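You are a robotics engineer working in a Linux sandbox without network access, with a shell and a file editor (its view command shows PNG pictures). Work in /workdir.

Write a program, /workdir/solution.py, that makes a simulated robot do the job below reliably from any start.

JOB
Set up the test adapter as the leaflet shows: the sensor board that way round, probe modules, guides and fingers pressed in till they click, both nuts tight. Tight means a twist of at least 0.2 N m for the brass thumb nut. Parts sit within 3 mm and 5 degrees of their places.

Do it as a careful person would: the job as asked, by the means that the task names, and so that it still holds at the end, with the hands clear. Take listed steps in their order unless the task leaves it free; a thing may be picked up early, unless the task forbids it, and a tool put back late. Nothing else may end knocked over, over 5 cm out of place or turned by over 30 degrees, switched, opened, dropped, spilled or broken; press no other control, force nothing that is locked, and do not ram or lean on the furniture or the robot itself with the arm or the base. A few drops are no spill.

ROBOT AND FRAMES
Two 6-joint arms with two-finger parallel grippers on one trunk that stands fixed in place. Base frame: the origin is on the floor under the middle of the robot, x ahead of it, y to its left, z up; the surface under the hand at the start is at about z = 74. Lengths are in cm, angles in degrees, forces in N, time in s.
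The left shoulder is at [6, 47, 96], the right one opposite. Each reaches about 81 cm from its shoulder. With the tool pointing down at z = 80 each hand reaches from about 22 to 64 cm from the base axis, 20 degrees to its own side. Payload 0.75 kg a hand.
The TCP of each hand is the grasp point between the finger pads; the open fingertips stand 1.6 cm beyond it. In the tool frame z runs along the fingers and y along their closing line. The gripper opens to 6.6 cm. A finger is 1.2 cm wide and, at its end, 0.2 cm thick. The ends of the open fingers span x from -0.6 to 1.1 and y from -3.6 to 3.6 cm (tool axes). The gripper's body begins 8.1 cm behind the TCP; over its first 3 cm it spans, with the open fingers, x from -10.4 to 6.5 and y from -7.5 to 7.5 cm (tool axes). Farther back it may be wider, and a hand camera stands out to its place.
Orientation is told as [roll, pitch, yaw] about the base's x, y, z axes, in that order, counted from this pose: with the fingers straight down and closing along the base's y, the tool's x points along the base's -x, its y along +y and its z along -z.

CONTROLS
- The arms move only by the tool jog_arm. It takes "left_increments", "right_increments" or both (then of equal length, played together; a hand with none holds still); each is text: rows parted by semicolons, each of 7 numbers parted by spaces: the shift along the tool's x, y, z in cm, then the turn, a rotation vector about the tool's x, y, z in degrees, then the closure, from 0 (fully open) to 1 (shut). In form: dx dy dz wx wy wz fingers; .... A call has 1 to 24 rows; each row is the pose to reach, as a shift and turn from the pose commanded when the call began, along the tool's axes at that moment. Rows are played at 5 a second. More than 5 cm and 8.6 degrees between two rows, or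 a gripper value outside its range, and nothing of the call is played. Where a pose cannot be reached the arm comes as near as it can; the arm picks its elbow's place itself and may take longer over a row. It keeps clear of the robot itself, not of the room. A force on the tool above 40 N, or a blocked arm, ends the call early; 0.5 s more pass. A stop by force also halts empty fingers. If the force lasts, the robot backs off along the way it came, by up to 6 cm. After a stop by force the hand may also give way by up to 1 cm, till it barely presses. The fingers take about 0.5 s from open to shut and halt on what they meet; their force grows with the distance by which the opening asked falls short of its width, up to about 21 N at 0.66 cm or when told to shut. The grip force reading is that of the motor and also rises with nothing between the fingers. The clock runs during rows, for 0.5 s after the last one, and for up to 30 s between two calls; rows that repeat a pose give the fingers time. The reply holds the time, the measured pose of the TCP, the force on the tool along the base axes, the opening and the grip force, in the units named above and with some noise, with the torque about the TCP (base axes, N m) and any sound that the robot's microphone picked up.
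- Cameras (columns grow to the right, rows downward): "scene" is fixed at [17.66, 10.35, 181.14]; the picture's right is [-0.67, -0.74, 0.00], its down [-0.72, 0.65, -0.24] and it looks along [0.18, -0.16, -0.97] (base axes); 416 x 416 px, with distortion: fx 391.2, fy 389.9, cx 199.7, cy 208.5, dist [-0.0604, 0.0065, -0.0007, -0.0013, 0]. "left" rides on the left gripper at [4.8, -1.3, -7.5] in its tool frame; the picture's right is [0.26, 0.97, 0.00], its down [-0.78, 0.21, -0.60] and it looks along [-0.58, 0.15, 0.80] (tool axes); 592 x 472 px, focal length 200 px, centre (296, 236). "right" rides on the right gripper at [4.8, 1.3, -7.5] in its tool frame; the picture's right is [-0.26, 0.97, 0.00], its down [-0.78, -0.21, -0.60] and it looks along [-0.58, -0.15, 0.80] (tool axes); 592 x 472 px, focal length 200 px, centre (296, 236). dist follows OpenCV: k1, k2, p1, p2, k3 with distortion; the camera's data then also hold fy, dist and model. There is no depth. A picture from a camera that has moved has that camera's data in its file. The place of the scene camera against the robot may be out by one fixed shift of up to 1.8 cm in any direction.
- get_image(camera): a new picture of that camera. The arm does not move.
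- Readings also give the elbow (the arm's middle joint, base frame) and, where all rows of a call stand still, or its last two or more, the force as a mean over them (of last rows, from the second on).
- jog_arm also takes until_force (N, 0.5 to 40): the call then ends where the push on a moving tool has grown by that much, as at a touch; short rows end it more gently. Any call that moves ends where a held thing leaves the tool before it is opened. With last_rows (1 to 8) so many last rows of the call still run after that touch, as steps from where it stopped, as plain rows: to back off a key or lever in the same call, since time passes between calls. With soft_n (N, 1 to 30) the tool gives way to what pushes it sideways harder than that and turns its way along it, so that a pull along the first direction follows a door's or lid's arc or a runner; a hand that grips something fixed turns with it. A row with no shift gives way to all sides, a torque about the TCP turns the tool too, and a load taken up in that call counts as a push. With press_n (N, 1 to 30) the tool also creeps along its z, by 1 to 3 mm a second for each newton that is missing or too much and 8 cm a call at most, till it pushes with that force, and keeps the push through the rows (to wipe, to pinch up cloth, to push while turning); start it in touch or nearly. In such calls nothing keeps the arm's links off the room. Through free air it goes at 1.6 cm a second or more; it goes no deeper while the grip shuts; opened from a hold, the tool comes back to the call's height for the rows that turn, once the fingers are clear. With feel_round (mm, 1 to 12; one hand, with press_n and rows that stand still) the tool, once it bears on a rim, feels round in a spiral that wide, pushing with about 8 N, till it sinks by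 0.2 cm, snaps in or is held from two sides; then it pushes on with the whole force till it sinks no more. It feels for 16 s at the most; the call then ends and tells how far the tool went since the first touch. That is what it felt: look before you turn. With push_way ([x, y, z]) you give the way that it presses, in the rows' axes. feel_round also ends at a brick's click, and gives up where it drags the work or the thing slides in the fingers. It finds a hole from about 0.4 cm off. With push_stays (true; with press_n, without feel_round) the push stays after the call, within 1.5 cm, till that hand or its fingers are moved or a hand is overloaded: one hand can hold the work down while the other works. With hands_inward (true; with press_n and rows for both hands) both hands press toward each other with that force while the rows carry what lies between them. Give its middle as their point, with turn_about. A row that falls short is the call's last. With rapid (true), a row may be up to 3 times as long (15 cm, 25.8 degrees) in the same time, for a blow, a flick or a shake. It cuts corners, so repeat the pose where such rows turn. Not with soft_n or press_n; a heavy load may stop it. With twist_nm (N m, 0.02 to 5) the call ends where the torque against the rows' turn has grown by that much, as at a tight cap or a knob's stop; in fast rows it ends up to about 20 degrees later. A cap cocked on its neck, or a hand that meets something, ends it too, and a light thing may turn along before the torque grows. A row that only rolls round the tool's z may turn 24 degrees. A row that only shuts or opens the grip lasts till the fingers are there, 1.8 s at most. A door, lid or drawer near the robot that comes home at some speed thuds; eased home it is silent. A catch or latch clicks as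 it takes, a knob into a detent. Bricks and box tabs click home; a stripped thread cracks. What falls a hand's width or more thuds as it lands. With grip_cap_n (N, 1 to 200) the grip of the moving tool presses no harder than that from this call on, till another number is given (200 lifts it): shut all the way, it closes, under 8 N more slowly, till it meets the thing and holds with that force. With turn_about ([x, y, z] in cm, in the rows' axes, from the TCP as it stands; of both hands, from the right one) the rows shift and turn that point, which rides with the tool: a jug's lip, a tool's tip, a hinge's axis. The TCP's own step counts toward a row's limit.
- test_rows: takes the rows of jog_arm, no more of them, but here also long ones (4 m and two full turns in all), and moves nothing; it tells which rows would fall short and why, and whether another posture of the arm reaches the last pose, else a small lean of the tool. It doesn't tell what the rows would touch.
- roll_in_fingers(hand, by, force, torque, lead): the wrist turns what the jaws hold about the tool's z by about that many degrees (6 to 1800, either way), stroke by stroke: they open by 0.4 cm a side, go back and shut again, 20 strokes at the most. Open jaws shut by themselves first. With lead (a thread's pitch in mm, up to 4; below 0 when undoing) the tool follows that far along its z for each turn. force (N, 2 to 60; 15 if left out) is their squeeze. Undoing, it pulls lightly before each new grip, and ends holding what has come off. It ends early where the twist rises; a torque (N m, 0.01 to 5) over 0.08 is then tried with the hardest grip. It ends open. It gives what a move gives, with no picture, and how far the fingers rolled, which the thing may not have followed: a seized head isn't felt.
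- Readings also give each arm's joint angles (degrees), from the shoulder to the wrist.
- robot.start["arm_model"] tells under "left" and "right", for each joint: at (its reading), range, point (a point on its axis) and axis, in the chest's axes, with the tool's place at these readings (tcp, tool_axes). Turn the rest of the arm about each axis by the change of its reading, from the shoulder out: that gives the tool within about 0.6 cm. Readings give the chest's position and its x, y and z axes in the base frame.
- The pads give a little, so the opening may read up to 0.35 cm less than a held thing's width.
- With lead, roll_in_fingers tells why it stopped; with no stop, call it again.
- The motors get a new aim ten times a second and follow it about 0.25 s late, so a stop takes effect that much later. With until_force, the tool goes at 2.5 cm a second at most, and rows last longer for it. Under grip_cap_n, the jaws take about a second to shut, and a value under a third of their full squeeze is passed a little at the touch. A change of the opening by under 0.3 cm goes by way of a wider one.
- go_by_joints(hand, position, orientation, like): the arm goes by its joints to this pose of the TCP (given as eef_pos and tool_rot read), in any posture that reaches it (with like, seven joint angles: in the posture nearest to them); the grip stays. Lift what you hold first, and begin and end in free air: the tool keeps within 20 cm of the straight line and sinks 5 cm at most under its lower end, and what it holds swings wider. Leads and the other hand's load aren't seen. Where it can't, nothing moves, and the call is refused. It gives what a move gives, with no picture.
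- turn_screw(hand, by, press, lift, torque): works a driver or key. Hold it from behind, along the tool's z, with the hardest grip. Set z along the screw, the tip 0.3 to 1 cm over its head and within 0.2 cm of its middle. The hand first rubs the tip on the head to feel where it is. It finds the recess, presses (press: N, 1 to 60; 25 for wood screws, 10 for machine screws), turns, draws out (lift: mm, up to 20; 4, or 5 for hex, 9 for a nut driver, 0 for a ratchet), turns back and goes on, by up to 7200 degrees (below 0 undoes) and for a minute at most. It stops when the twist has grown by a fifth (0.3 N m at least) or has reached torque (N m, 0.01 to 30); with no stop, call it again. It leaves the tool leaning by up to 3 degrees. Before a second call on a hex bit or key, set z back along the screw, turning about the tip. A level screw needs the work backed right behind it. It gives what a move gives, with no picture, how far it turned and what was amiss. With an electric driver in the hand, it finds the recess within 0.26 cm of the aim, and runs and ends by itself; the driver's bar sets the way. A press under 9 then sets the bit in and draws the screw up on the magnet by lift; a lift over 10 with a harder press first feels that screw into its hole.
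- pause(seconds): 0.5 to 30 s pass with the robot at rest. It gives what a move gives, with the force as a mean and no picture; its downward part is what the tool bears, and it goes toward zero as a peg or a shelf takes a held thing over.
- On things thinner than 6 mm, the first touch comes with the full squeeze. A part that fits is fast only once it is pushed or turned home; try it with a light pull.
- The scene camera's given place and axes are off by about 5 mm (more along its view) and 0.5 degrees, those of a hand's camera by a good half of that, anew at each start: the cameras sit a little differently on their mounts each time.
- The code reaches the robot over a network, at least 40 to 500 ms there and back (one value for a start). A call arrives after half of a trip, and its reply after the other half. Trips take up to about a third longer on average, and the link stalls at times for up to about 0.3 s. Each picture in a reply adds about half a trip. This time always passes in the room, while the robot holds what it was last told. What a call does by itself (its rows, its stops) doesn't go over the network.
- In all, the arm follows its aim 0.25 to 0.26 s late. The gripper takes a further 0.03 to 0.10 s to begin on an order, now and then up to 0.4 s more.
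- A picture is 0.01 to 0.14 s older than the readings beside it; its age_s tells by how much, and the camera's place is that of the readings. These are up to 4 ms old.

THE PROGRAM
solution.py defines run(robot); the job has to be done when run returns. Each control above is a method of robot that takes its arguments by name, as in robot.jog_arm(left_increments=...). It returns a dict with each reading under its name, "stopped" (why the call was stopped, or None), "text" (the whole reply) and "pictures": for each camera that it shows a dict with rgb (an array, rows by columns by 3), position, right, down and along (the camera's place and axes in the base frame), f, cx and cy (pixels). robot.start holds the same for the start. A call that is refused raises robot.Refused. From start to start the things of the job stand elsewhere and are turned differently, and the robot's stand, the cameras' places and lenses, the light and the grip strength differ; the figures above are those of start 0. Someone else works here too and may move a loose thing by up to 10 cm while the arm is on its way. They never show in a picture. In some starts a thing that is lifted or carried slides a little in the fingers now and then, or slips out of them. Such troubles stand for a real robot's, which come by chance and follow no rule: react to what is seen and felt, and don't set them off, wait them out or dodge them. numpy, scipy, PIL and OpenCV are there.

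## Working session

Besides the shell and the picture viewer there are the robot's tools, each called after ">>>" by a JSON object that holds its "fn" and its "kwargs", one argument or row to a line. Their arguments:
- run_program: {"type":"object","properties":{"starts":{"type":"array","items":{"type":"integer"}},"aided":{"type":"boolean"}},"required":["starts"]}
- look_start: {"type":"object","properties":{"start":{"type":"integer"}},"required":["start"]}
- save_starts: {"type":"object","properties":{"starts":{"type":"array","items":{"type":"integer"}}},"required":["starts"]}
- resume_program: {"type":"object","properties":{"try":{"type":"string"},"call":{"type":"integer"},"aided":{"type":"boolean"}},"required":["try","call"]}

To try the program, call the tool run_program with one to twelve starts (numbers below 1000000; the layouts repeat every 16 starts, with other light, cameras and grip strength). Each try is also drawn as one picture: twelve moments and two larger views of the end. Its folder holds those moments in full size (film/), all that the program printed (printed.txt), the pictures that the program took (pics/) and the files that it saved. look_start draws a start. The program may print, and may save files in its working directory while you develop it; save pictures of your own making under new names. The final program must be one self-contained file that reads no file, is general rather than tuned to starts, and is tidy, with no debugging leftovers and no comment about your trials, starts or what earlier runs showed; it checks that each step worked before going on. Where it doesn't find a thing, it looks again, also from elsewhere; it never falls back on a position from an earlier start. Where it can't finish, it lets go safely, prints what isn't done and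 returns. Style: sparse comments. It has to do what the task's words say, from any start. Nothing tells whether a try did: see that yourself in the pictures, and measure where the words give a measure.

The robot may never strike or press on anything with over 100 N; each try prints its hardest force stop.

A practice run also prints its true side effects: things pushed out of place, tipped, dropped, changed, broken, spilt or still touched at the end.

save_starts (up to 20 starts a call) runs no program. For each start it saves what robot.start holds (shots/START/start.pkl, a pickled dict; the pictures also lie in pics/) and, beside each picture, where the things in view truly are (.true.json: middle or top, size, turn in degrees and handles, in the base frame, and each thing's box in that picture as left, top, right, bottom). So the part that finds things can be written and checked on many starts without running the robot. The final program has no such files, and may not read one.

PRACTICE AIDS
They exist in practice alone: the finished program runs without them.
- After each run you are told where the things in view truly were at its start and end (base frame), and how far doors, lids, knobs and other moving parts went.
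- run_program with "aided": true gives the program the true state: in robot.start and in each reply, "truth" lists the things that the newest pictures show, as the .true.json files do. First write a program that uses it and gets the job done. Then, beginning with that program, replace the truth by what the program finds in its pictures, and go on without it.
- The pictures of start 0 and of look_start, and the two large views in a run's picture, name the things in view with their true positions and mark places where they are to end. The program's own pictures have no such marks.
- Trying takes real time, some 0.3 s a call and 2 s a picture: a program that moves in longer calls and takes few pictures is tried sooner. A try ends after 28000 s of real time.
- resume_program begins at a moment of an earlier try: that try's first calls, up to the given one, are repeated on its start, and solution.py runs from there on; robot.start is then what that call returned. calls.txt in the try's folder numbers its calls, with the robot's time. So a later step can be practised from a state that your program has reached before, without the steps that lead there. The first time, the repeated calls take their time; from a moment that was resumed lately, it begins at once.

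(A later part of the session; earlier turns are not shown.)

```bash
cd /workdir; cat src/c_arm.py src/d_parts.py
```

```text
# ------------------------------------------------------------------ the hand

OPEN = 6.6
TIP = np.array([0.25, 0.0, 1.68])
BLADE = np.array([(-0.23, 0.05, 1.7), (0.75, 0.05, 1.7), (-0.23, 0.25, 1.7), (0.75, 0.25, 1.7), (2.15, 0.45, -4.0),
                  (2.15, 2.67, -4.0), (-2.65, 0.7, -5.1), (-2.4, 0.75, -5.7), (-2.0, 2.7, -5.5)])
KNUCKLE = np.array([(x, d, z) for x, z in ((2.15, -4.0), (2.5, -4.7), (2.58, -5.4), (2.3, -5.8), (0, -5.9))
                    for d in (0.55, 2.75)])
SLIDE = np.array([(x, d, z) for x in (-1.9, 1.95) for d in (0.78, 2.75) for z in (-5.8, -7.4)])


def on_finger(points, width, sign):
    return (np.asarray(points, float) + [0, width / 2, 0]) * [1, sign, 1]


def finger_edges(width):
    shape = Shape()
    for sign in (-1, 1):
        shape.line(*on_finger([(0.71, 0.57, 1.72), (1.48, 1.97, -1.78)], width, sign))
        shape.line(*on_finger([(-0.23, 0.09, 1.72), (-2.41, 0.68, -4.28)], width, sign))
        shape.line(*on_finger([(0.71, 0.05, 1.72), (-0.23, 0.05, 1.72)], width, sign), 2.0)
    return shape


class Halt(Exception):
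    """A step did not work out."""


# ------------------------------------------------------------------- the arm

STIFFNESS = np.radians([77.0, 260.0, 220.0, 48.0, 80.0, 12.0])
LIMITS = np.array([[-170, 170], [-100, 68.8], [22, 160], [-168, 168], [-100, 121], [-168, 168]])


def pose_read(reply, side):
    turn = Rotation.from_euler('xyz', reply[side + '_tool_rot'], degrees=True).as_matrix()
    return frame(reply[side + '_eef_pos'], turn @ DOWN)


def gap(A, B):
    """Shift and turn from A to B along the base's axes."""
    return np.r_[B[:3, 3] - A[:3, 3], unrot(B[:3, :3] @ A[:3, :3].T)]


class Arm:
    """One arm. Poses are true ones: the readings with the joints' offsets added.

    Friction leaves each joint a dead band round its aim; lean tells at which end of it the joint rests.
    """

    def __init__(self, robot, side, heard):
        self.robot, self.side, self.heard = robot, side, heard
        self.nominal = inv(pose_read(robot.start, side)) @ View(robot.start['pictures'][side]).pose
        self.errors = np.zeros(12)
        self.take(robot.start)
        self.aim, self.lean, self.lost = self.q.copy(), np.zeros(6), True
        self.trim, self.closure = np.zeros((2, 6)), 0.0

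    def take(self, reply):
        self.fuse(np.delete(reply[self.side + '_joint angles'], 2).astype(float), pose_read(reply, self.side))
        self.width = float(reply[self.side + '_width'])
        self.heard += re.findall('snap|pop', str(reply.get('heard')))
        self.reply = reply

    def fuse(self, q, T):
        weight = 1 / np.r_[[0.015] * 3, [0.05] * 3]
        A = np.vstack([jacobian(self.side, q) * weight[:, None], np.eye(6) / 0.08])
        self.q = q + np.linalg.lstsq(A, np.r_[gap(forward(self.side, q), T) * weight, np.zeros(6)], rcond=None)[0]

    @property
    def pose(self):
        return forward(self.side, self.q + self.errors[:6])

    def camera(self, errors=None):
        errors = self.errors if errors is None else errors
        return forward(self.side, self.q + errors[:6]) @ nudge(self.nominal, errors[6:])

    def joints(self, T, near=None):
        return joints_for(self.side, T, None if near is None else near + self.errors[:6]) - self.errors[:6]

    def view_of(self, picture):
        view = View(picture)
        self.fuse(self.q, view.pose @ inv(self.nominal))
        view.pose = nudge(self.nominal, self.errors[6:])
        mask = np.zeros_like(view.free)
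        for part in (BLADE, KNUCKLE, SLIDE):
            for sign in (-1, 1):
                outline = np.clip(view.project(on_finger(part, self.width, sign)), -5000, 5000)
                cv2.fillConvexPoly(mask, cv2.convexHull(np.rint(outline).astype(np.int32)), 1)
        view.free[cv2.dilate(mask, np.ones((7, 7), np.uint8)) > 0] = 0
        view.pose = self.camera()
        return view

    def look(self):
        return self.view_of(self.robot.get_image(camera=self.side)['pictures'][self.side])

    def band(self, q):
        """Middle and half width of each joint's dead band, which follow the arm's weight."""
        J = jacobian(self.side, q)
        elbow = 30.6 * np.sin(np.radians(q[1] + 11.2))
        wrist = norm(wrist_of(self.side, forward(self.side, q))[:2])
        sag = 0.12 + 0.02 * elbow + 0.0112 * wrist + 0.25 * max(-J[2, 4], 0)
        middle = np.array([0, -sag, -0.42, 1.1 * J[2, 3], 0.4 * J[2, 4], 0])
        return middle, np.array([0.13, 0.1 + 0.68 * sag, 0.4, 0.15, 0.19, 0.14])

    def send(self, aims, closures=None, **options):
        start = forward(self.side, self.aim)
        closures = [self.closure] * len(aims) if closures is None else closures
        rows = ';'.join(' '.join('%.4f' % v for v in np.r_[between(start, forward(self.side, q)), c])
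                        for q, c in zip(aims, closures))
        reply = self.robot.jog_arm(**{self.side + '_increments': rows}, **options)
        self.aim, self.closure = np.array(aims[-1]), closures[-1]
        self.take(reply)
        if reply['stopped'] or 'out of reach' in reply['text']:
            self.aim, self.lean, self.lost = self.q + self.band(self.q)[0], np.zeros(6), True
            return False
        return True

    def play(self, aims, **options):
        """Sends the aims in as many rows and calls as the limits ask for."""
        rows, last = [], self.aim
        for q in aims:
            step = gap(forward(self.side, last), forward(self.side, q))
            n = int(max(norm(step[:3]) / 4.5, norm(step[3:]) / 7.8, np.abs(q - last).max() / 12)) + 1
            rows += [last + (q - last) * k / n for k in range(1, n + 1)]
            last = q
        calls = -(-len(rows) // 24)
        return all(self.send(part, **options) for part in np.array_split(np.array(rows), calls))

    def regain(self):
        """Makes the commanded pose known again; the hand must be in free air."""
        aim = self.q + self.band(self.q)[0]
        aim[2] = max(aim[2], LIMITS[2, 0] + 4)
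        T = forward(self.side, aim)
        turn = Rotation.from_matrix(T[:3, :3] @ DOWN).as_euler('xyz', degrees=True)
        try:
            self.take(self.robot.go_by_joints(hand=self.side, position=T[:3, 3].tolist(), orientation=turn.tolist(),
                                              like=np.insert(aim, 2, 0).tolist()))
        except self.robot.Refused:
            return
        self.aim, self.lean, self.lost = aim, np.zeros(6), False

    def offset(self, q, lean):
        """How far the aim must lie from q for the joints to come to rest there from that side."""
        middle, half = self.band(q)
        return middle + 0.95 * half * lean + np.where(lean > 0, self.trim[1], self.trim[0]) * np.abs(lean)

    def follow(self, path, free=True, width=None):
        """Moves along joint angles, taking up each joint's dead band; a move through free air teaches the trim."""
        if self.lost:
            self.regain()
        aims, last, path, run = [], self.q, np.array(path), np.zeros(6)
        if width is not None:
            self.closure, aims = float(np.clip(1 - width / OPEN, 0, 1)), [self.aim] * 2
        for k, q in enumerate(path):
            ahead = path[min(k + 1, len(path) - 1):] - last
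            first = ahead[(np.abs(ahead) > 0.06).argmax(0), np.arange(6)]
            lean = np.where(np.abs(first) > 0.06, np.sign(first), self.lean)
            if k == 0 and (lean != self.lean)[:3].any():
                aims.append(last + 0.9 * self.offset(last, lean) + 0.1 * self.offset(last, self.lean))
            aims.append(q + self.offset(q, lean))
            run = np.where(lean == self.lean, run, 0) + np.abs(q - last)
            self.lean, last = lean, q
        if not self.play(aims):
            raise Halt('the %s arm was stopped on its way' % self.side)
        for j in np.flatnonzero((run > 0.25) & free):
            side = int(self.lean[j] > 0)
            self.trim[side, j] = np.clip(self.trim[side, j] + 0.5 * np.clip(last[j] - self.q[j], -0.5, 0.5), -0.8, 0.8)

    def above(self, T, height):
        """Joint angles over T from which every joint comes down to it from one definite side."""
        low = self.joints(T, self.q)
        outward = low[2] > 33 and self.joints(shifted(T, height * UP), low)[2] < low[2] + 0.3
        step = self.joints(shifted(T, height * UP + self.outward() * (0.25 if outward else -0.25)), low) - low
        return low + np.where(np.abs(step) < 0.3, np.where(step < -0.15, -0.3, 0.3), step)

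    def rise(self, T, height):
        goal = self.above(T, height)
        self.follow([self.q + (goal - self.q) * t for t in (0.35, 0.7, 0.9, 1.0)])

    def land(self, T, pace=0.25, free=False):
        """Comes over T first and then straight down to it."""
        height = max(self.pose[2, 3] - T[2, 3], 0.1)
        n = int(height / pace) + 1
        heights = height * (1 - np.arange(n + 1) / n)
        line = np.array([self.joints(shifted(T, h * UP), self.q) for h in heights])
        aside = np.clip((heights / height - 0.3) / 0.7, 0, 1)[:, None] * (self.q - line[0])
        self.follow(np.clip(line + aside, np.minimum(self.q, line[-1]), np.maximum(self.q, line[-1]))[1:], free)

    def line_to(self, T, start=None, pace=2.5):
        """Joint angles along a straight line, easing in and out."""
        q = self.q if start is None else start
        A = forward(self.side, q + self.errors[:6])
        goal, step = self.joints(T, q), gap(A, T)
        return self.course(q, goal, [A[:3, 3], T[:3, 3]], pace) if norm(step[3:]) > 12 else self.straight(q, A, step, pace)

    def straight(self, q, A, step, pace):
        n, path = int(max(norm(step[:3]) / pace, norm(step[3:]) / 4) * 1.4) + 2, []
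        for t in np.sin(np.arange(1, n + 1) / n * np.pi / 2):
            q = self.joints(frame(A[:3, 3] + t * step[:3], rot(t * step[3:]) @ A[:3, :3]), q)
            q[2] = max(q[2], LIMITS[2, 0] - 2)
            path.append(q)
        return path

    def course(self, q0, q1, places, pace=3.5, turning=(0.0, 1.0)):
        """Joint angles that lead the TCP through the places while the wrist's joints turn evenly."""
        places = np.array(places)
        lengths = np.r_[0, np.cumsum(np.linalg.norm(np.diff(places, axis=0), axis=1) + 1e-6)]
        turn = np.abs(q1 - q0).max() / (turning[1] - turning[0])
        n = int(max(lengths[-1] / pace, turn / 7) * 1.25) + 3
        offsets, path, q = self.errors[:6], [], q0 + self.errors[:6]
        for s in np.arange(1, n) / n:
            t = s - 0.1 * np.sin(2 * np.pi * s)
            place = np.array([np.interp(t * lengths[-1], lengths, places[:, i]) for i in range(3)])
            q = np.r_[q[:3], (q0 + offsets + np.interp(t, turning, (0, 1)) * (q1 - q0))[3:]]
            for _ in range(12):
                wrist = wrist_of(self.side, frame(place, forward(self.side, q)[:3, :3]))
                wrist[:2] *= min(1.0, np.sqrt(max(60.15 ** 2 - wrist[2] ** 2, 1)) / norm(wrist[:2]))
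                q[:3] += 0.7 * (arm_joints(wrist) - q[:3])
            path.append(q - offsets)
        return path + [q1]

    def move(self, T, pace=2.5, free=True):
        self.follow(self.line_to(T, pace=pace), free)

    def way(self, T, height):
        """Joint angles that lead up to that height, across and down to T."""
        here, there = self.pose[:3, 3], T[:3, 3]
        top = [np.r_[p[:2], max(height, p[2])] for p in (here, there)]
        lengths = np.array([top[0][2] - here[2], norm(top[1] - top[0]), top[1][2] - there[2]]) + 0.5
        turning = np.cumsum(lengths)[:2] / lengths.sum() + np.array([-0.3, 0.3]) * lengths[[0, 2]] / lengths.sum()
        return self.course(self.q, self.joints(T), [here, *top, there], turning=turning)

    def fingers(self, width, rows=3):
        closure = float(np.clip(1 - width / OPEN, 0, 1))
        self.send([self.aim] * rows, [closure] * rows)

    def ramp(self, aim, rows=3):
        if not self.play([self.aim + (aim - self.aim) * k / rows for k in range(1, rows + 1)]):
            raise Halt('the %s arm was stopped while it pushed' % self.side)

    def outward(self):
        return unit(np.r_[self.pose[:2, 3] - sided(self.side, frame(SHOULDER))[:2, 3], 0])

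    def load(self, force, at):
        """The change of aim with which the joints bear on a point with that force."""
        J = jacobian(self.side, self.q + self.errors[:6])
        moment = np.cross(at - self.pose[:3, 3], force)
        return (np.degrees(J[:3].T @ force) + J[3:].T @ moment) / 100 / STIFFNESS


class Rig:
    """Learns the joints' offsets, the cameras' mounts and the base plate's place from pictures of the plate."""

    def __init__(self, arms, base):
        self.arms = arms
        own = np.r_[0.5, 0.5, 0.5, 3.5, 3.5, 3.5, 0.3, 0.3, 0.35, 0.25, 0.25, 0.25]
        self.state = np.r_[np.zeros(24), base[:3, 3], yaw_of(base)]
        self.cov = np.diag(np.r_[own, own, 1.2, 1.2, 0.03, 2.5] ** 2)

    def base(self, state=None):
        state = self.state if state is None else state
        return frame(state[24:27], rz(state[27]))

    def own(self, arm, state):
        k = 12 * self.arms.index(arm)
        return state[k:k + 12]

    def linear(self, seen):
        now = seen(self.state)
        return now, np.array([between(now, seen(self.state + 0.01 * e)) for e in np.eye(28)]).T / 0.01

    def update(self, seen, measured, noise):
        start = self.state
        for _ in range(2):
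            now, H = self.linear(seen)
            gain = self.cov @ H.T @ np.linalg.inv(H @ self.cov @ H.T + noise)
            self.state = start + gain @ (between(now, measured) + H @ (self.state - start))
        self.cov = self.cov - gain @ H @ self.cov
        for arm in self.arms:
            arm.errors = self.own(arm, self.state).copy()

    def doubt(self, arm, T):
        """Covariance of a thing's pose as this arm's camera would tell it."""
        H = self.linear(lambda state: inv(arm.camera(self.own(arm, state))) @ T)[1]
        return H @ self.cov @ H.T

    def learn_mount(self, arm, picture):
        view = View(picture)
        view.pose, T = np.eye(4), inv(arm.nominal)
        weak = carried(spread([0.4] * 3, [0.3] * 3), T)
        fit = locate(view, finger_edges(arm.width), T, weak)
        if fit.share > 0.75:
            self.update(lambda state: inv(nudge(arm.nominal, self.own(arm, state)[6:])), fit.pose,
                        np.linalg.inv(fit.info) + np.diag(np.square([0.02, 0.02, 0.02, 0.1, 0.1, 0.1])))
        return fit.share > 0.75

    def learn_base(self, arm, view, shape, others=()):
        """Fits the base plate in this view; returns its pose there, or None."""
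        def seen(state):
            return inv(arm.camera(self.own(arm, state))) @ self.base(state)

        flex = carried(spread([0.07] * 3, [0.12] * 3), inv(arm.pose) @ self.base())
        H = self.linear(seen)[1]
        cov = H @ self.cov @ H.T + np.linalg.inv(flex)
        search = locate if np.sqrt(np.diag(cov)[:3].max()) > 0.2 else lambda *a: refine(*a[:3], *a[2:], (4, 3, 2, 2))
        fit = search(view, shape, self.base(), np.linalg.inv(2 * cov), others)
        if fit.share < 0.45 or fit.count < 25:
            return None
        measured = inv(view.pose) @ fit.pose
        self.update(seen, measured, 2 * np.linalg.inv(fit.info) + np.linalg.inv(flex))
        view.pose = arm.camera()
        return view.pose @ measured


# ----------------------------------------------------------------- the parts
# Each frame has x across the thing, y along it to the left, and z = 0 at the face it rests on.

STUD, STUD_TOP = 9.5, 8.4
SHORT, PLATE, TALL, BRIDGE = 1.8, 0.8, 3.0, 1.0


def base_shape():
    shape = Shape().box((0, 0), (8.97, 22.92), -2.2, 0, foot=0, sides=0.4)
    for k in range(6):
        shape.rect((0, (2.5 - k) * 1.9), (2.01, 1.23), 0, 0.7)
    for i in (-1, 1):
        shape.drum((0, i * STUD), 0.395, 0, 6.5, top=0, foot=0.5).drum((0, i * STUD), 0.36, 6.5, STUD_TOP, foot=0)
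        shape.box((0, i * 12.57), (2.38, 2.2), -2.2, -1.7, foot=0, sides=0)
    return shape


def module_shape():
    shape = Shape().box((0, 0), (2.59, 1.49), 0, 1.39, top=0.5).box((0, 0), (1.8, 1.0), -0.67, 0, top=0)
    return shape.solid((0, 0), (1.6, 0.6), 1.39, 2.5)


def guide_shape():
    shape = Shape().solid((0, 0), (3.18, 1.18), 0, 1.0).solid((0, 0), (3.18, 0.45), 0, 1.57)
    shape.solid((0, 0), (1.9, 0.55), -0.6, 0)
    outline = [(-0.59, 0), (-0.59, 1.0), (-0.22, 1.57), (0.22, 1.57), (0.59, 1.0), (0.59, 0)]
    for k, (y, z) in enumerate(outline):
        shape.line((-1.59, y, z), (1.59, y, z), 1.0 if z < 0.5 else 0.6)
        for x in (-1.59, 1.59):
            shape.line((x, y, z), (x, *outline[k - 1]))
    return shape


def tube_shape(radius, height):
    return Shape().drum((0, 0), radius, 0, height).ring((0, 0), 0.45, height, 0.6)


def nut_shape():
    return Shape().drum((0, 0), 1.25, 0.4, 1.4).drum((0, 0), 0.75, 0, 0.4, 0, 0, 0).ring((0, 0), 0.42, 1.4, 0.6)


def carrier_shape():
    shape = Shape().box((0, 0), (5.6, 21.6), 0, PLATE, foot=0.6).rect((0, 0), (3.08, 11.52), PLATE)
    shape.boxes.clear()
    for i in (-1, 1):
        shape.solid((0, i * 8.28), (5.6, 5.04), 0, PLATE).solid((i * 2.17, 0), (1.26, 12.0), 0, PLATE)
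        shape.rect((0, i * 6.84), (2.02, 0.66), PLATE).ring((0, i * STUD), 0.43, PLATE)
        shape.line((i * 2.81, -6.1, 1.25), (i * 2.81, 6.1, 1.25), 0.4).solid((i * 2.6, 0), (0.4, 12.3), PLATE, 1.2)
    return shape


def board_shape():
    shape = Shape().box((0, 0), (4.6, 12.4), 0, 0.16, foot=0.3, sides=0)
    return shape.box((0, 0), (2.39, 3.0), 0.16, 1.56, foot=0.6).box((0, -5.42), (3.17, 0.79), 0.16, 1.16)


def bridge_shape():
    shape = Shape().box((0, 0), (3.6, 21.6), 0, BRIDGE, foot=0.6)
    for y, radius in ((-STUD, 0.43), (-4.2, 0.32), (0, 0.32), (4.2, 0.32), (STUD, 0.43)):
        shape.ring((0, y), radius, BRIDGE)
    return shape


def pin_shape(length):
    shape = Shape().drum((0, 0), 0.78, 0, 1.4, foot=0.7).drum((0, 0), 0.28, 0.55 - length, 0, top=0, foot=0)
    return shape.drum((0, 0), 0.1, -length, 0.55 - length, top=0, sides=2.0, foot=1.0, flare=0.18)


def tray_shape():
    return Shape().box((0, 0), (9.97, 17.95), 0, 1.2, foot=0.6)


def block_shape():
    return Shape().box((0, 0), (5.0, 12.0), 0, 4.2, foot=0.6)


def leaflet_shape():
    shape = Shape()
    for k in range(3):
        shape.solid((0.4 + 3.5 * k, 0), (0.6, 42), 7 * k, 7 * k + 7)
    return shape
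```

```bash
cd /workdir; cat src/e_plan.py
```

```text
# ------------------------------------------------------------ grips and room

PAD = np.array([0.5, 0.0, 1.3])
TIP_CORNERS = np.array([(-0.6, 0.0, 1.66), (1.1, 0.0, 1.66)])


def hull(points):
    return np.asarray(points), np.unique(ConvexHull(points).equations.round(5), axis=0)


FINGER = [hull(np.vstack([corners((-0.6, 1.1), (0, 0.22), (1.66,)), corners((-2.8, 2.5), (0.4, 2.95), (-4.3, -5.9))])),
          hull(SLIDE)]
BODY = [hull(corners(*span)) for span in (
    ((-2.3, 2.1), (-7.6, 7.6), (-9.9, -7.3)), ((2.0, 6.6), (0.1, 2.9), (-9.4, -6.8)),
    ((-4.0, 3.2), (-3.4, 3.4), (-23.0, -9.8)), ((-11.5, -4.0), (-2.5, 2.5), (-13.7, -9.3)))]


def skin(shape):
    """Points on the edges and faces of a shape's solids."""
    if not hasattr(shape, 'skin'):
        points = []
        for low, high in shape.boxes:
            for axis in range(3):
                for step in (0.2, 0.7):
                    spans = [np.linspace(a, b, int((b - a) / step) + 2) if (k == axis) == (step < 0.5) else (a, b)
                             for k, (a, b) in enumerate(zip(low, high))]
                    points.append(corners(*spans))
        for x, y, z0, z1, r in shape.drums:
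            turn = np.linspace(0, 2 * np.pi, int(r * 20) + 4)
            points += [np.c_[x + r * np.cos(turn), y + r * np.sin(turn), np.full(len(turn), z)]
                       for z in np.linspace(z0, z1, int((z1 - z0) / 0.35) + 2)]
        shape.skin = np.vstack(points)
    return shape.skin


def distance_to(shape, points):
    nearest = np.full(len(points), np.inf)
    for low, high in shape.boxes:
        nearest = np.minimum(nearest, np.maximum(low - points, points - high).max(1))
    for x, y, z0, z1, r in shape.drums:
        aside = np.hypot(points[:, 0] - x, points[:, 1] - y) - r
        nearest = np.minimum(nearest, np.max([aside, z0 - points[:, 2], points[:, 2] - z1], 0))
    return nearest


class Room:
    """The solids of some things and the table, to keep the hand clear of."""

    def __init__(self, placed):
        self.placed = placed
        self.points = np.vstack([np.zeros((1, 3))] + [apply(T, skin(shape)) for shape, T in placed])

    def clearance(self, side, T, width):
        """How far the fingers and the hand's body are from the nearest solid."""
        local = apply(inv(T), self.points)
        local = local[(np.abs(local[:, 1]) < 10) & (np.abs(local[:, 0] + 2.5) < 11.5) & (local[:, 2] < 4)]
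        near = local[(np.abs(local[:, 0]) < 4) & (local[:, 2] > -9)]
        near[:, 1] = np.abs(near[:, 1]) - width / 2
        back = local[local[:, 2] < -4] * [1, -1 if side == 'left' else 1, 1]
        fingers, body = (min([3.0] + [(points @ faces[:, :3].T + faces[:, 3]).max(1).min() for _, faces in hulls
                                      if len(points)]) for points, hulls in ((near, FINGER), (back, BODY)))
        tips = apply(T, np.vstack([on_finger(FINGER[0][0], width, sign) for sign in (-1, 1)]))
        for shape, pose in self.placed:
            if norm(pose[:2, 3] - T[:2, 3]) < 16:
                fingers = min(fingers, distance_to(shape, apply(inv(pose), tips)).min())
        mirrored = np.vstack([points for points, _ in BODY]) * [1, -1 if side == 'left' else 1, 1]
        return min(fingers, tips[:, 2].min() - TABLE), min(body, apply(T, mirrored)[:, 2].min() - TABLE)

    def distance(self, shape, T):
        """How far a shape at that pose is from the nearest solid."""
        near = self.points[np.abs(self.points - T[:3, 3]).max(1) < np.abs(skin(shape)).max() * 1.5 + 5]
        return min(5.0, distance_to(shape, apply(inv(T), near)).min()) if len(near) else 5.0


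class Grip:
    """A way to hold a thing: the tool's pose in the thing's frame, and the width between the pads."""

    def __init__(self, point, floor, heading, tilt, width, cost, back):
        R = leaning(heading, tilt)
        place = point - (R @ PAD + back * rz(heading)[:, 0])[:2]
        self.pose = frame(np.r_[place, floor - (TIP_CORNERS @ R.T)[:, 2].min()], R)
        self.heading, self.tilt, self.width, self.cost = heading, tilt, width, cost + (tilt / 45) ** 4


def grips(floor, heading, width, cost=0.0, point=(0.0, 0.0), back=0.0, tilts=range(15, 56, 4)):
    """Grips at all tilts; floor is the height of the fingers' lowest corner."""
    return [Grip(np.array(point), floor, heading, tilt, width, cost, back) for tilt in tilts]


def strain(arm, T):
    """How awkward a pose is for the arm; endless where it is out of reach."""
    if not 20 < norm(wrist_of(arm.side, T)) < 62.5:
        return np.inf
    q = arm.joints(T)
    margin = np.minimum(q - LIMITS[:, 0], LIMITS[:, 1] - q).min()
    if margin < 0:
        return np.inf
    return (max(0, 40 - q[2]) / 10) ** 2 + (max(0, 20 - abs(q[4])) / 10) ** 2 + max(0, 1 - margin / 5) \
        + (q[3] / 130) ** 2 + (q[5] / 170) ** 2


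def tightness(fingers, body):
    if fingers < -0.1 or body < 0.3:
        return np.inf
    return 4 * max(0, 0.3 - fingers) + 15 * max(0, -fingers) + 2 * max(0, 1.2 - body) ** 2


def stance(arm, kind, pose, grip, room, spare, rise, bound=np.inf):
    """The cheapest tool pose for this grip on a thing at that pose, with its cost."""
    poses = [pose @ turn @ grip.pose for turn in kind.turns]
    best = bound, None
    for cost, T in sorted(((strain(arm, T), T) for T in poses), key=lambda option: option[0]):
        if cost >= best[0]:
            break
        cost = max(cost, strain(arm, shifted(T, rise * UP)))
        cost += tightness(*room.clearance(arm.side, T, grip.width + spare)) if cost < best[0] else 0
        best = (cost, T) if cost < best[0] else best
    return best if best[1] is not None else (np.inf, None)


# --------------------------------------------------------- kinds and their seats

class Rest:
    """A way for a thing to lie; pose leads from a level frame on its support to the thing's own."""

    def __init__(self, pose, spots, grips, span, steady=True):
        self.pose, self.spots, self.grips, self.span, self.steady = pose, spots, grips, span, steady


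class Kind:
    """A sort of part: its shape, the turns that leave it the same, and the ways it can lie, upright first."""

    def __init__(self, name, shape, spots, grips=(), turns=(0, 180), steady=True):
        self.name, self.shape, self.turns = name, shape, [frame(turn=rz(angle)) for angle in turns]
        self.round, self.foot = len(turns) > 2, -skin(shape)[:, 2].min()
        span = 0 if self.round else 360 // len(turns)
        self.rests = [Rest(frame(self.foot * UP), [(colour, points + self.foot * UP, weight)
                                                   for colour, points, weight in spots], grips, span, steady)]

    def fallen(self, colour, size, turns):
        """Adds the ways in which a small part of that body size may lie after a fall."""
        for turn in turns:
            middle = turn @ (0, 0, size[2] / 2)
            pose = frame(np.r_[-middle[:2], -(skin(self.shape) @ turn.T)[:, 2].min()], turn)
            extent, height = np.abs(turn @ size), middle[2] + pose[2, 3]
            inverted, own = turn[2, 2] < -0.5, []
            for heading in (0, 90, 180, 270):
                along = abs(rz(heading)[:, 1] @ turn[:, 2]) > 0.5
                if not along or np.ptp(skin(self.shape)[:, 2]) < size[2] + 0.1:
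                    own += grips(max(0.12, height - 0.8), heading, np.abs(rz(heading)[:, 1]) @ extent, 1.0 * along,
                                 tilts=range(-43, 56, 7))
            for grip in own:
                grip.pose = inv(pose) @ grip.pose
            self.rests.append(Rest(pose, blob(colour, extent[:2], height), own,
                                   0 if inverted and self.round else 180 if inverted else 360, not inverted))
        return self


class Thing:
    """A part on the table; astray tells that it isn't where pose says."""

    def __init__(self, kind, pose, holder=None):
        self.kind, self.pose, self.holder, self.rest = kind, pose, holder, kind.rests[0]
        self.astray = self.done = False


def blob(colour, size, z):
    """The coloured spots of a small part."""
    around = rim((0, 0), np.add(size, 1.7), z)
    return [(colour, patch((0, 0), np.multiply(size, 0.85), z), 2.0), (colour, around, -1.0), ('mat', around, 0.5)]


def slab(colour, size, z, inner=None):
    """The coloured spots of a large part."""
    inner = patch((0, 0), size, z, (3, 10)) if inner is None else inner
    return [(colour, inner, 2.0), ('mat', rim((0, 0), np.add(size, 2.2), z / 2, 24), 1.0)]


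ROUND = range(-180, 180, 12)
ON_SIDE, ON_END, INVERTED = rx(90), ry(90), rx(180)
POCKETS = corners((-2.9, 2.9), (7.2, 2.4, -2.4, -7.2), (1.2,))
STANDS = corners((0,), (4.5, 0, -4.5), (4.2,))

LEAFLET = Kind('leaflet', leaflet_shape(), [
    ('white', patch((2.5, 0), (3, 40), 0, (3, 16)), 2.0), ('mat', patch((-1.2, 0), (0, 40), 0, (1, 16)), 1.5),
    ('mat', corners((1.0,), (-24, -23, 23, 24), (0,)), 0.7)], turns=(0,))
BASE = Kind('base', base_shape(), [('white', patch((0, 0), (9, 23), 0, (4, 10)), 2.0),
                                   ('mat', rim((0, 0), np.array([11.5, 25.5]), -1, 24), 1.5)])
TRAY = Kind('tray', tray_shape(), slab('black', (10, 18), 1.2, np.vstack([
    patch((0, 0), (0, 18), 1.2, (1, 8)), patch((0, 0), (10, 14.4), 1.2, (4, 3))])))
STAND = Kind('finger stand', block_shape(), slab('black', (5.8, 12.8), 4.0, corners((-1.8, 1.8), range(-5, 6, 2), (3.6,)))
             + [('black', STANDS + 1.3 * UP, -0.4)])
CARRIER = Kind('carrier', carrier_shape(), slab('white', (5.6, 21.6), PLATE, np.vstack([
    corners((-1.9, 0, 1.9), (-10, -8.3, -6.6, 6.6, 8.3, 10), (PLATE,)), corners((-2.2, 2.2), range(-4, 5, 2), (PLATE,))]))
    + [('white', patch((0, 0), (0, 10), 0.4, (1, 5)), -0.7)],
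    grips(0.1, 0, 5.04, point=(0, 8.28)) + grips(0.1, 0, 5.04, point=(0, -8.28)))
BOARD = Kind('sensor board', board_shape(), [
    ('green', corners((-1.5, 0, 1.5), (-3.7, -2.5, 2.3, 3.8, 5.3), (0.16,)), 2.0),
    ('green', rim((0, 0), np.array([6.2, 14]), 0), -1.0), ('white', patch((0, 0), (2, 2.6), 1.5, (2, 2)), 0.5),
    ('blue', patch((0, -5.4), (3, 0), 1, (3, 1)), 1.0)],
    sum((grips(0.4, heading + half, width, cost) for half in (0, 180)
         for heading, width, cost in ((0, 3.0, 0), (90, 2.4, 0), (38.6, 3.84, 0.5), (-38.6, 3.84, 0.5))), []), (0,))
BAR = Kind('bar', bridge_shape(), slab('brown', (3.6, 21.6), BRIDGE),
           sum((grips(0.1, 90, 3.6, 0.3 * s, (0, -s)) for s in (0, 2, 3, 4, 6)), []))
MODULE_GRIPS = grips(1.6, 0, 0.6, back=-0.1) + grips(1.6, 90, 1.6, 2.5, back=-0.2) \
    + grips(1.6, 64, 1.7, 1.5, back=-0.2) + grips(1.6, -64, 1.7, 1.5, back=-0.2)
RED, BLUE, YELLOW = (Kind(colour + ' probe module', module_shape(), blob(colour, (2.6, 1.5), 0.7), MODULE_GRIPS)
                     .fallen(colour, (2.6, 1.5, 1.4), (ON_SIDE, ON_END, INVERTED)) for colour in ('red', 'blue', 'yellow'))
GUIDE = Kind('guide', guide_shape(), blob('black', (3.2, 1.2), 0.7), grips(0.15, 0, 1.2) + grips(0.2, 90, 3.2)
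             + grips(0.15, 69.6, 3.39, 0.5) + grips(0.15, -69.6, 3.39, 0.5)).fallen('black', (3.2, 1.2, 1.2), (ON_SIDE, ON_END))
SHORT_SLEEVE = Kind('short sleeve', tube_shape(0.82, SHORT), blob('black', (1.6, 1.6), 0.9), grips(0.4, 0, 1.64),
                    ROUND).fallen('black', (1.64, 1.64, SHORT), (ON_SIDE,))
TALL_SLEEVE = Kind('tall sleeve', tube_shape(0.82, TALL), [
    ('white', rim((0, 0), np.ones(2), TALL, 8), 2.0), ('white', rim((0, 0), np.full(2, 3.2), TALL), -1.0),
    ('mat', rim((0, 0), np.full(2, 4.4), 1.5), 0.5)], grips(1.3, 0, 1.64), ROUND).fallen('grey', (1.64, 1.64, TALL), (ON_SIDE,))
NUT = Kind('nut', nut_shape(), blob('yellow', (2.3, 2.3), 0.9), grips(0.3, 0, 2.5), ROUND) \
    .fallen('yellow', (2.5, 2.5, 1.4), (ON_SIDE, INVERTED))
WHITE_PIN, ORANGE_PIN = (Kind(name + ' finger', pin_shape(length), blob(colour, (1.5, 1.5), 0.9), grips(0.25, 0, 1.6), ROUND, False)
                         .fallen(colour, (1.6, 1.6, 1.4), (ON_SIDE, INVERTED))
                         for name, colour, length in (('white', 'grey', 3.8), ('orange', 'orange', 2.4)))


class Seat:
    """A part's place on the base plate.

    The part may first touch at entry above it, is led down by reach from there, and is in its hole once it
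    has sunk by depth. The fingers need room down to release above the seat.
    """

    def __init__(self, kind, y, z, way, entry, reach, depth, release=0.0, host=None):
        self.kind, self.pose, self.way, self.host = kind, frame((0, y, z)), way, host
        self.entry, self.reach, self.depth, self.release = entry, reach, depth, release
        self.thing, self.filled = None, False


def leaflet_steps():
    deck, top = SHORT + PLATE, SHORT + PLATE + TALL + BRIDGE
    return [
        [Seat(kind, (2.5 - k) * 1.9, 0, 'click', 0.7, 0.1, 0.22)
         for k, kind in enumerate((RED, BLUE, YELLOW, YELLOW, RED, BLUE))],
        [Seat(SHORT_SLEEVE, y, 0, 'thread_on', STUD_TOP, 0.6, 0.35, 0.1) for y in (-STUD, STUD)],
        [Seat(CARRIER, 0, SHORT, 'span', STUD_TOP - SHORT, 0.5, 0.3, 0.3)],
        [Seat(GUIDE, y, deck, 'click', 0.6, 0.1, 0.22, host=CARRIER) for y in (-6.84, 6.84)],
        [Seat(BOARD, 0, deck, 'lay', 1.6, 1.65, 1.35, host=CARRIER)],
        [Seat(TALL_SLEEVE, y, deck, 'thread_on', STUD_TOP - deck, 0.6, 0.35, 0.1) for y in (-STUD, STUD)],
        [Seat(BAR, 0, top - BRIDGE, 'span', STUD_TOP - top + BRIDGE, 0.5, 0.3, 0.3)],
        [Seat(NUT, y, top, 'thread_on', STUD_TOP - top, 0.6, 0.3, 0.8) for y in (-STUD, STUD)],
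        [Seat(kind, y, top, 'click', kind.foot, 0.6, 0.4, host=BAR)
         for kind, y in ((WHITE_PIN, 4.2), (ORANGE_PIN, 0), (WHITE_PIN, -4.2))]]
```

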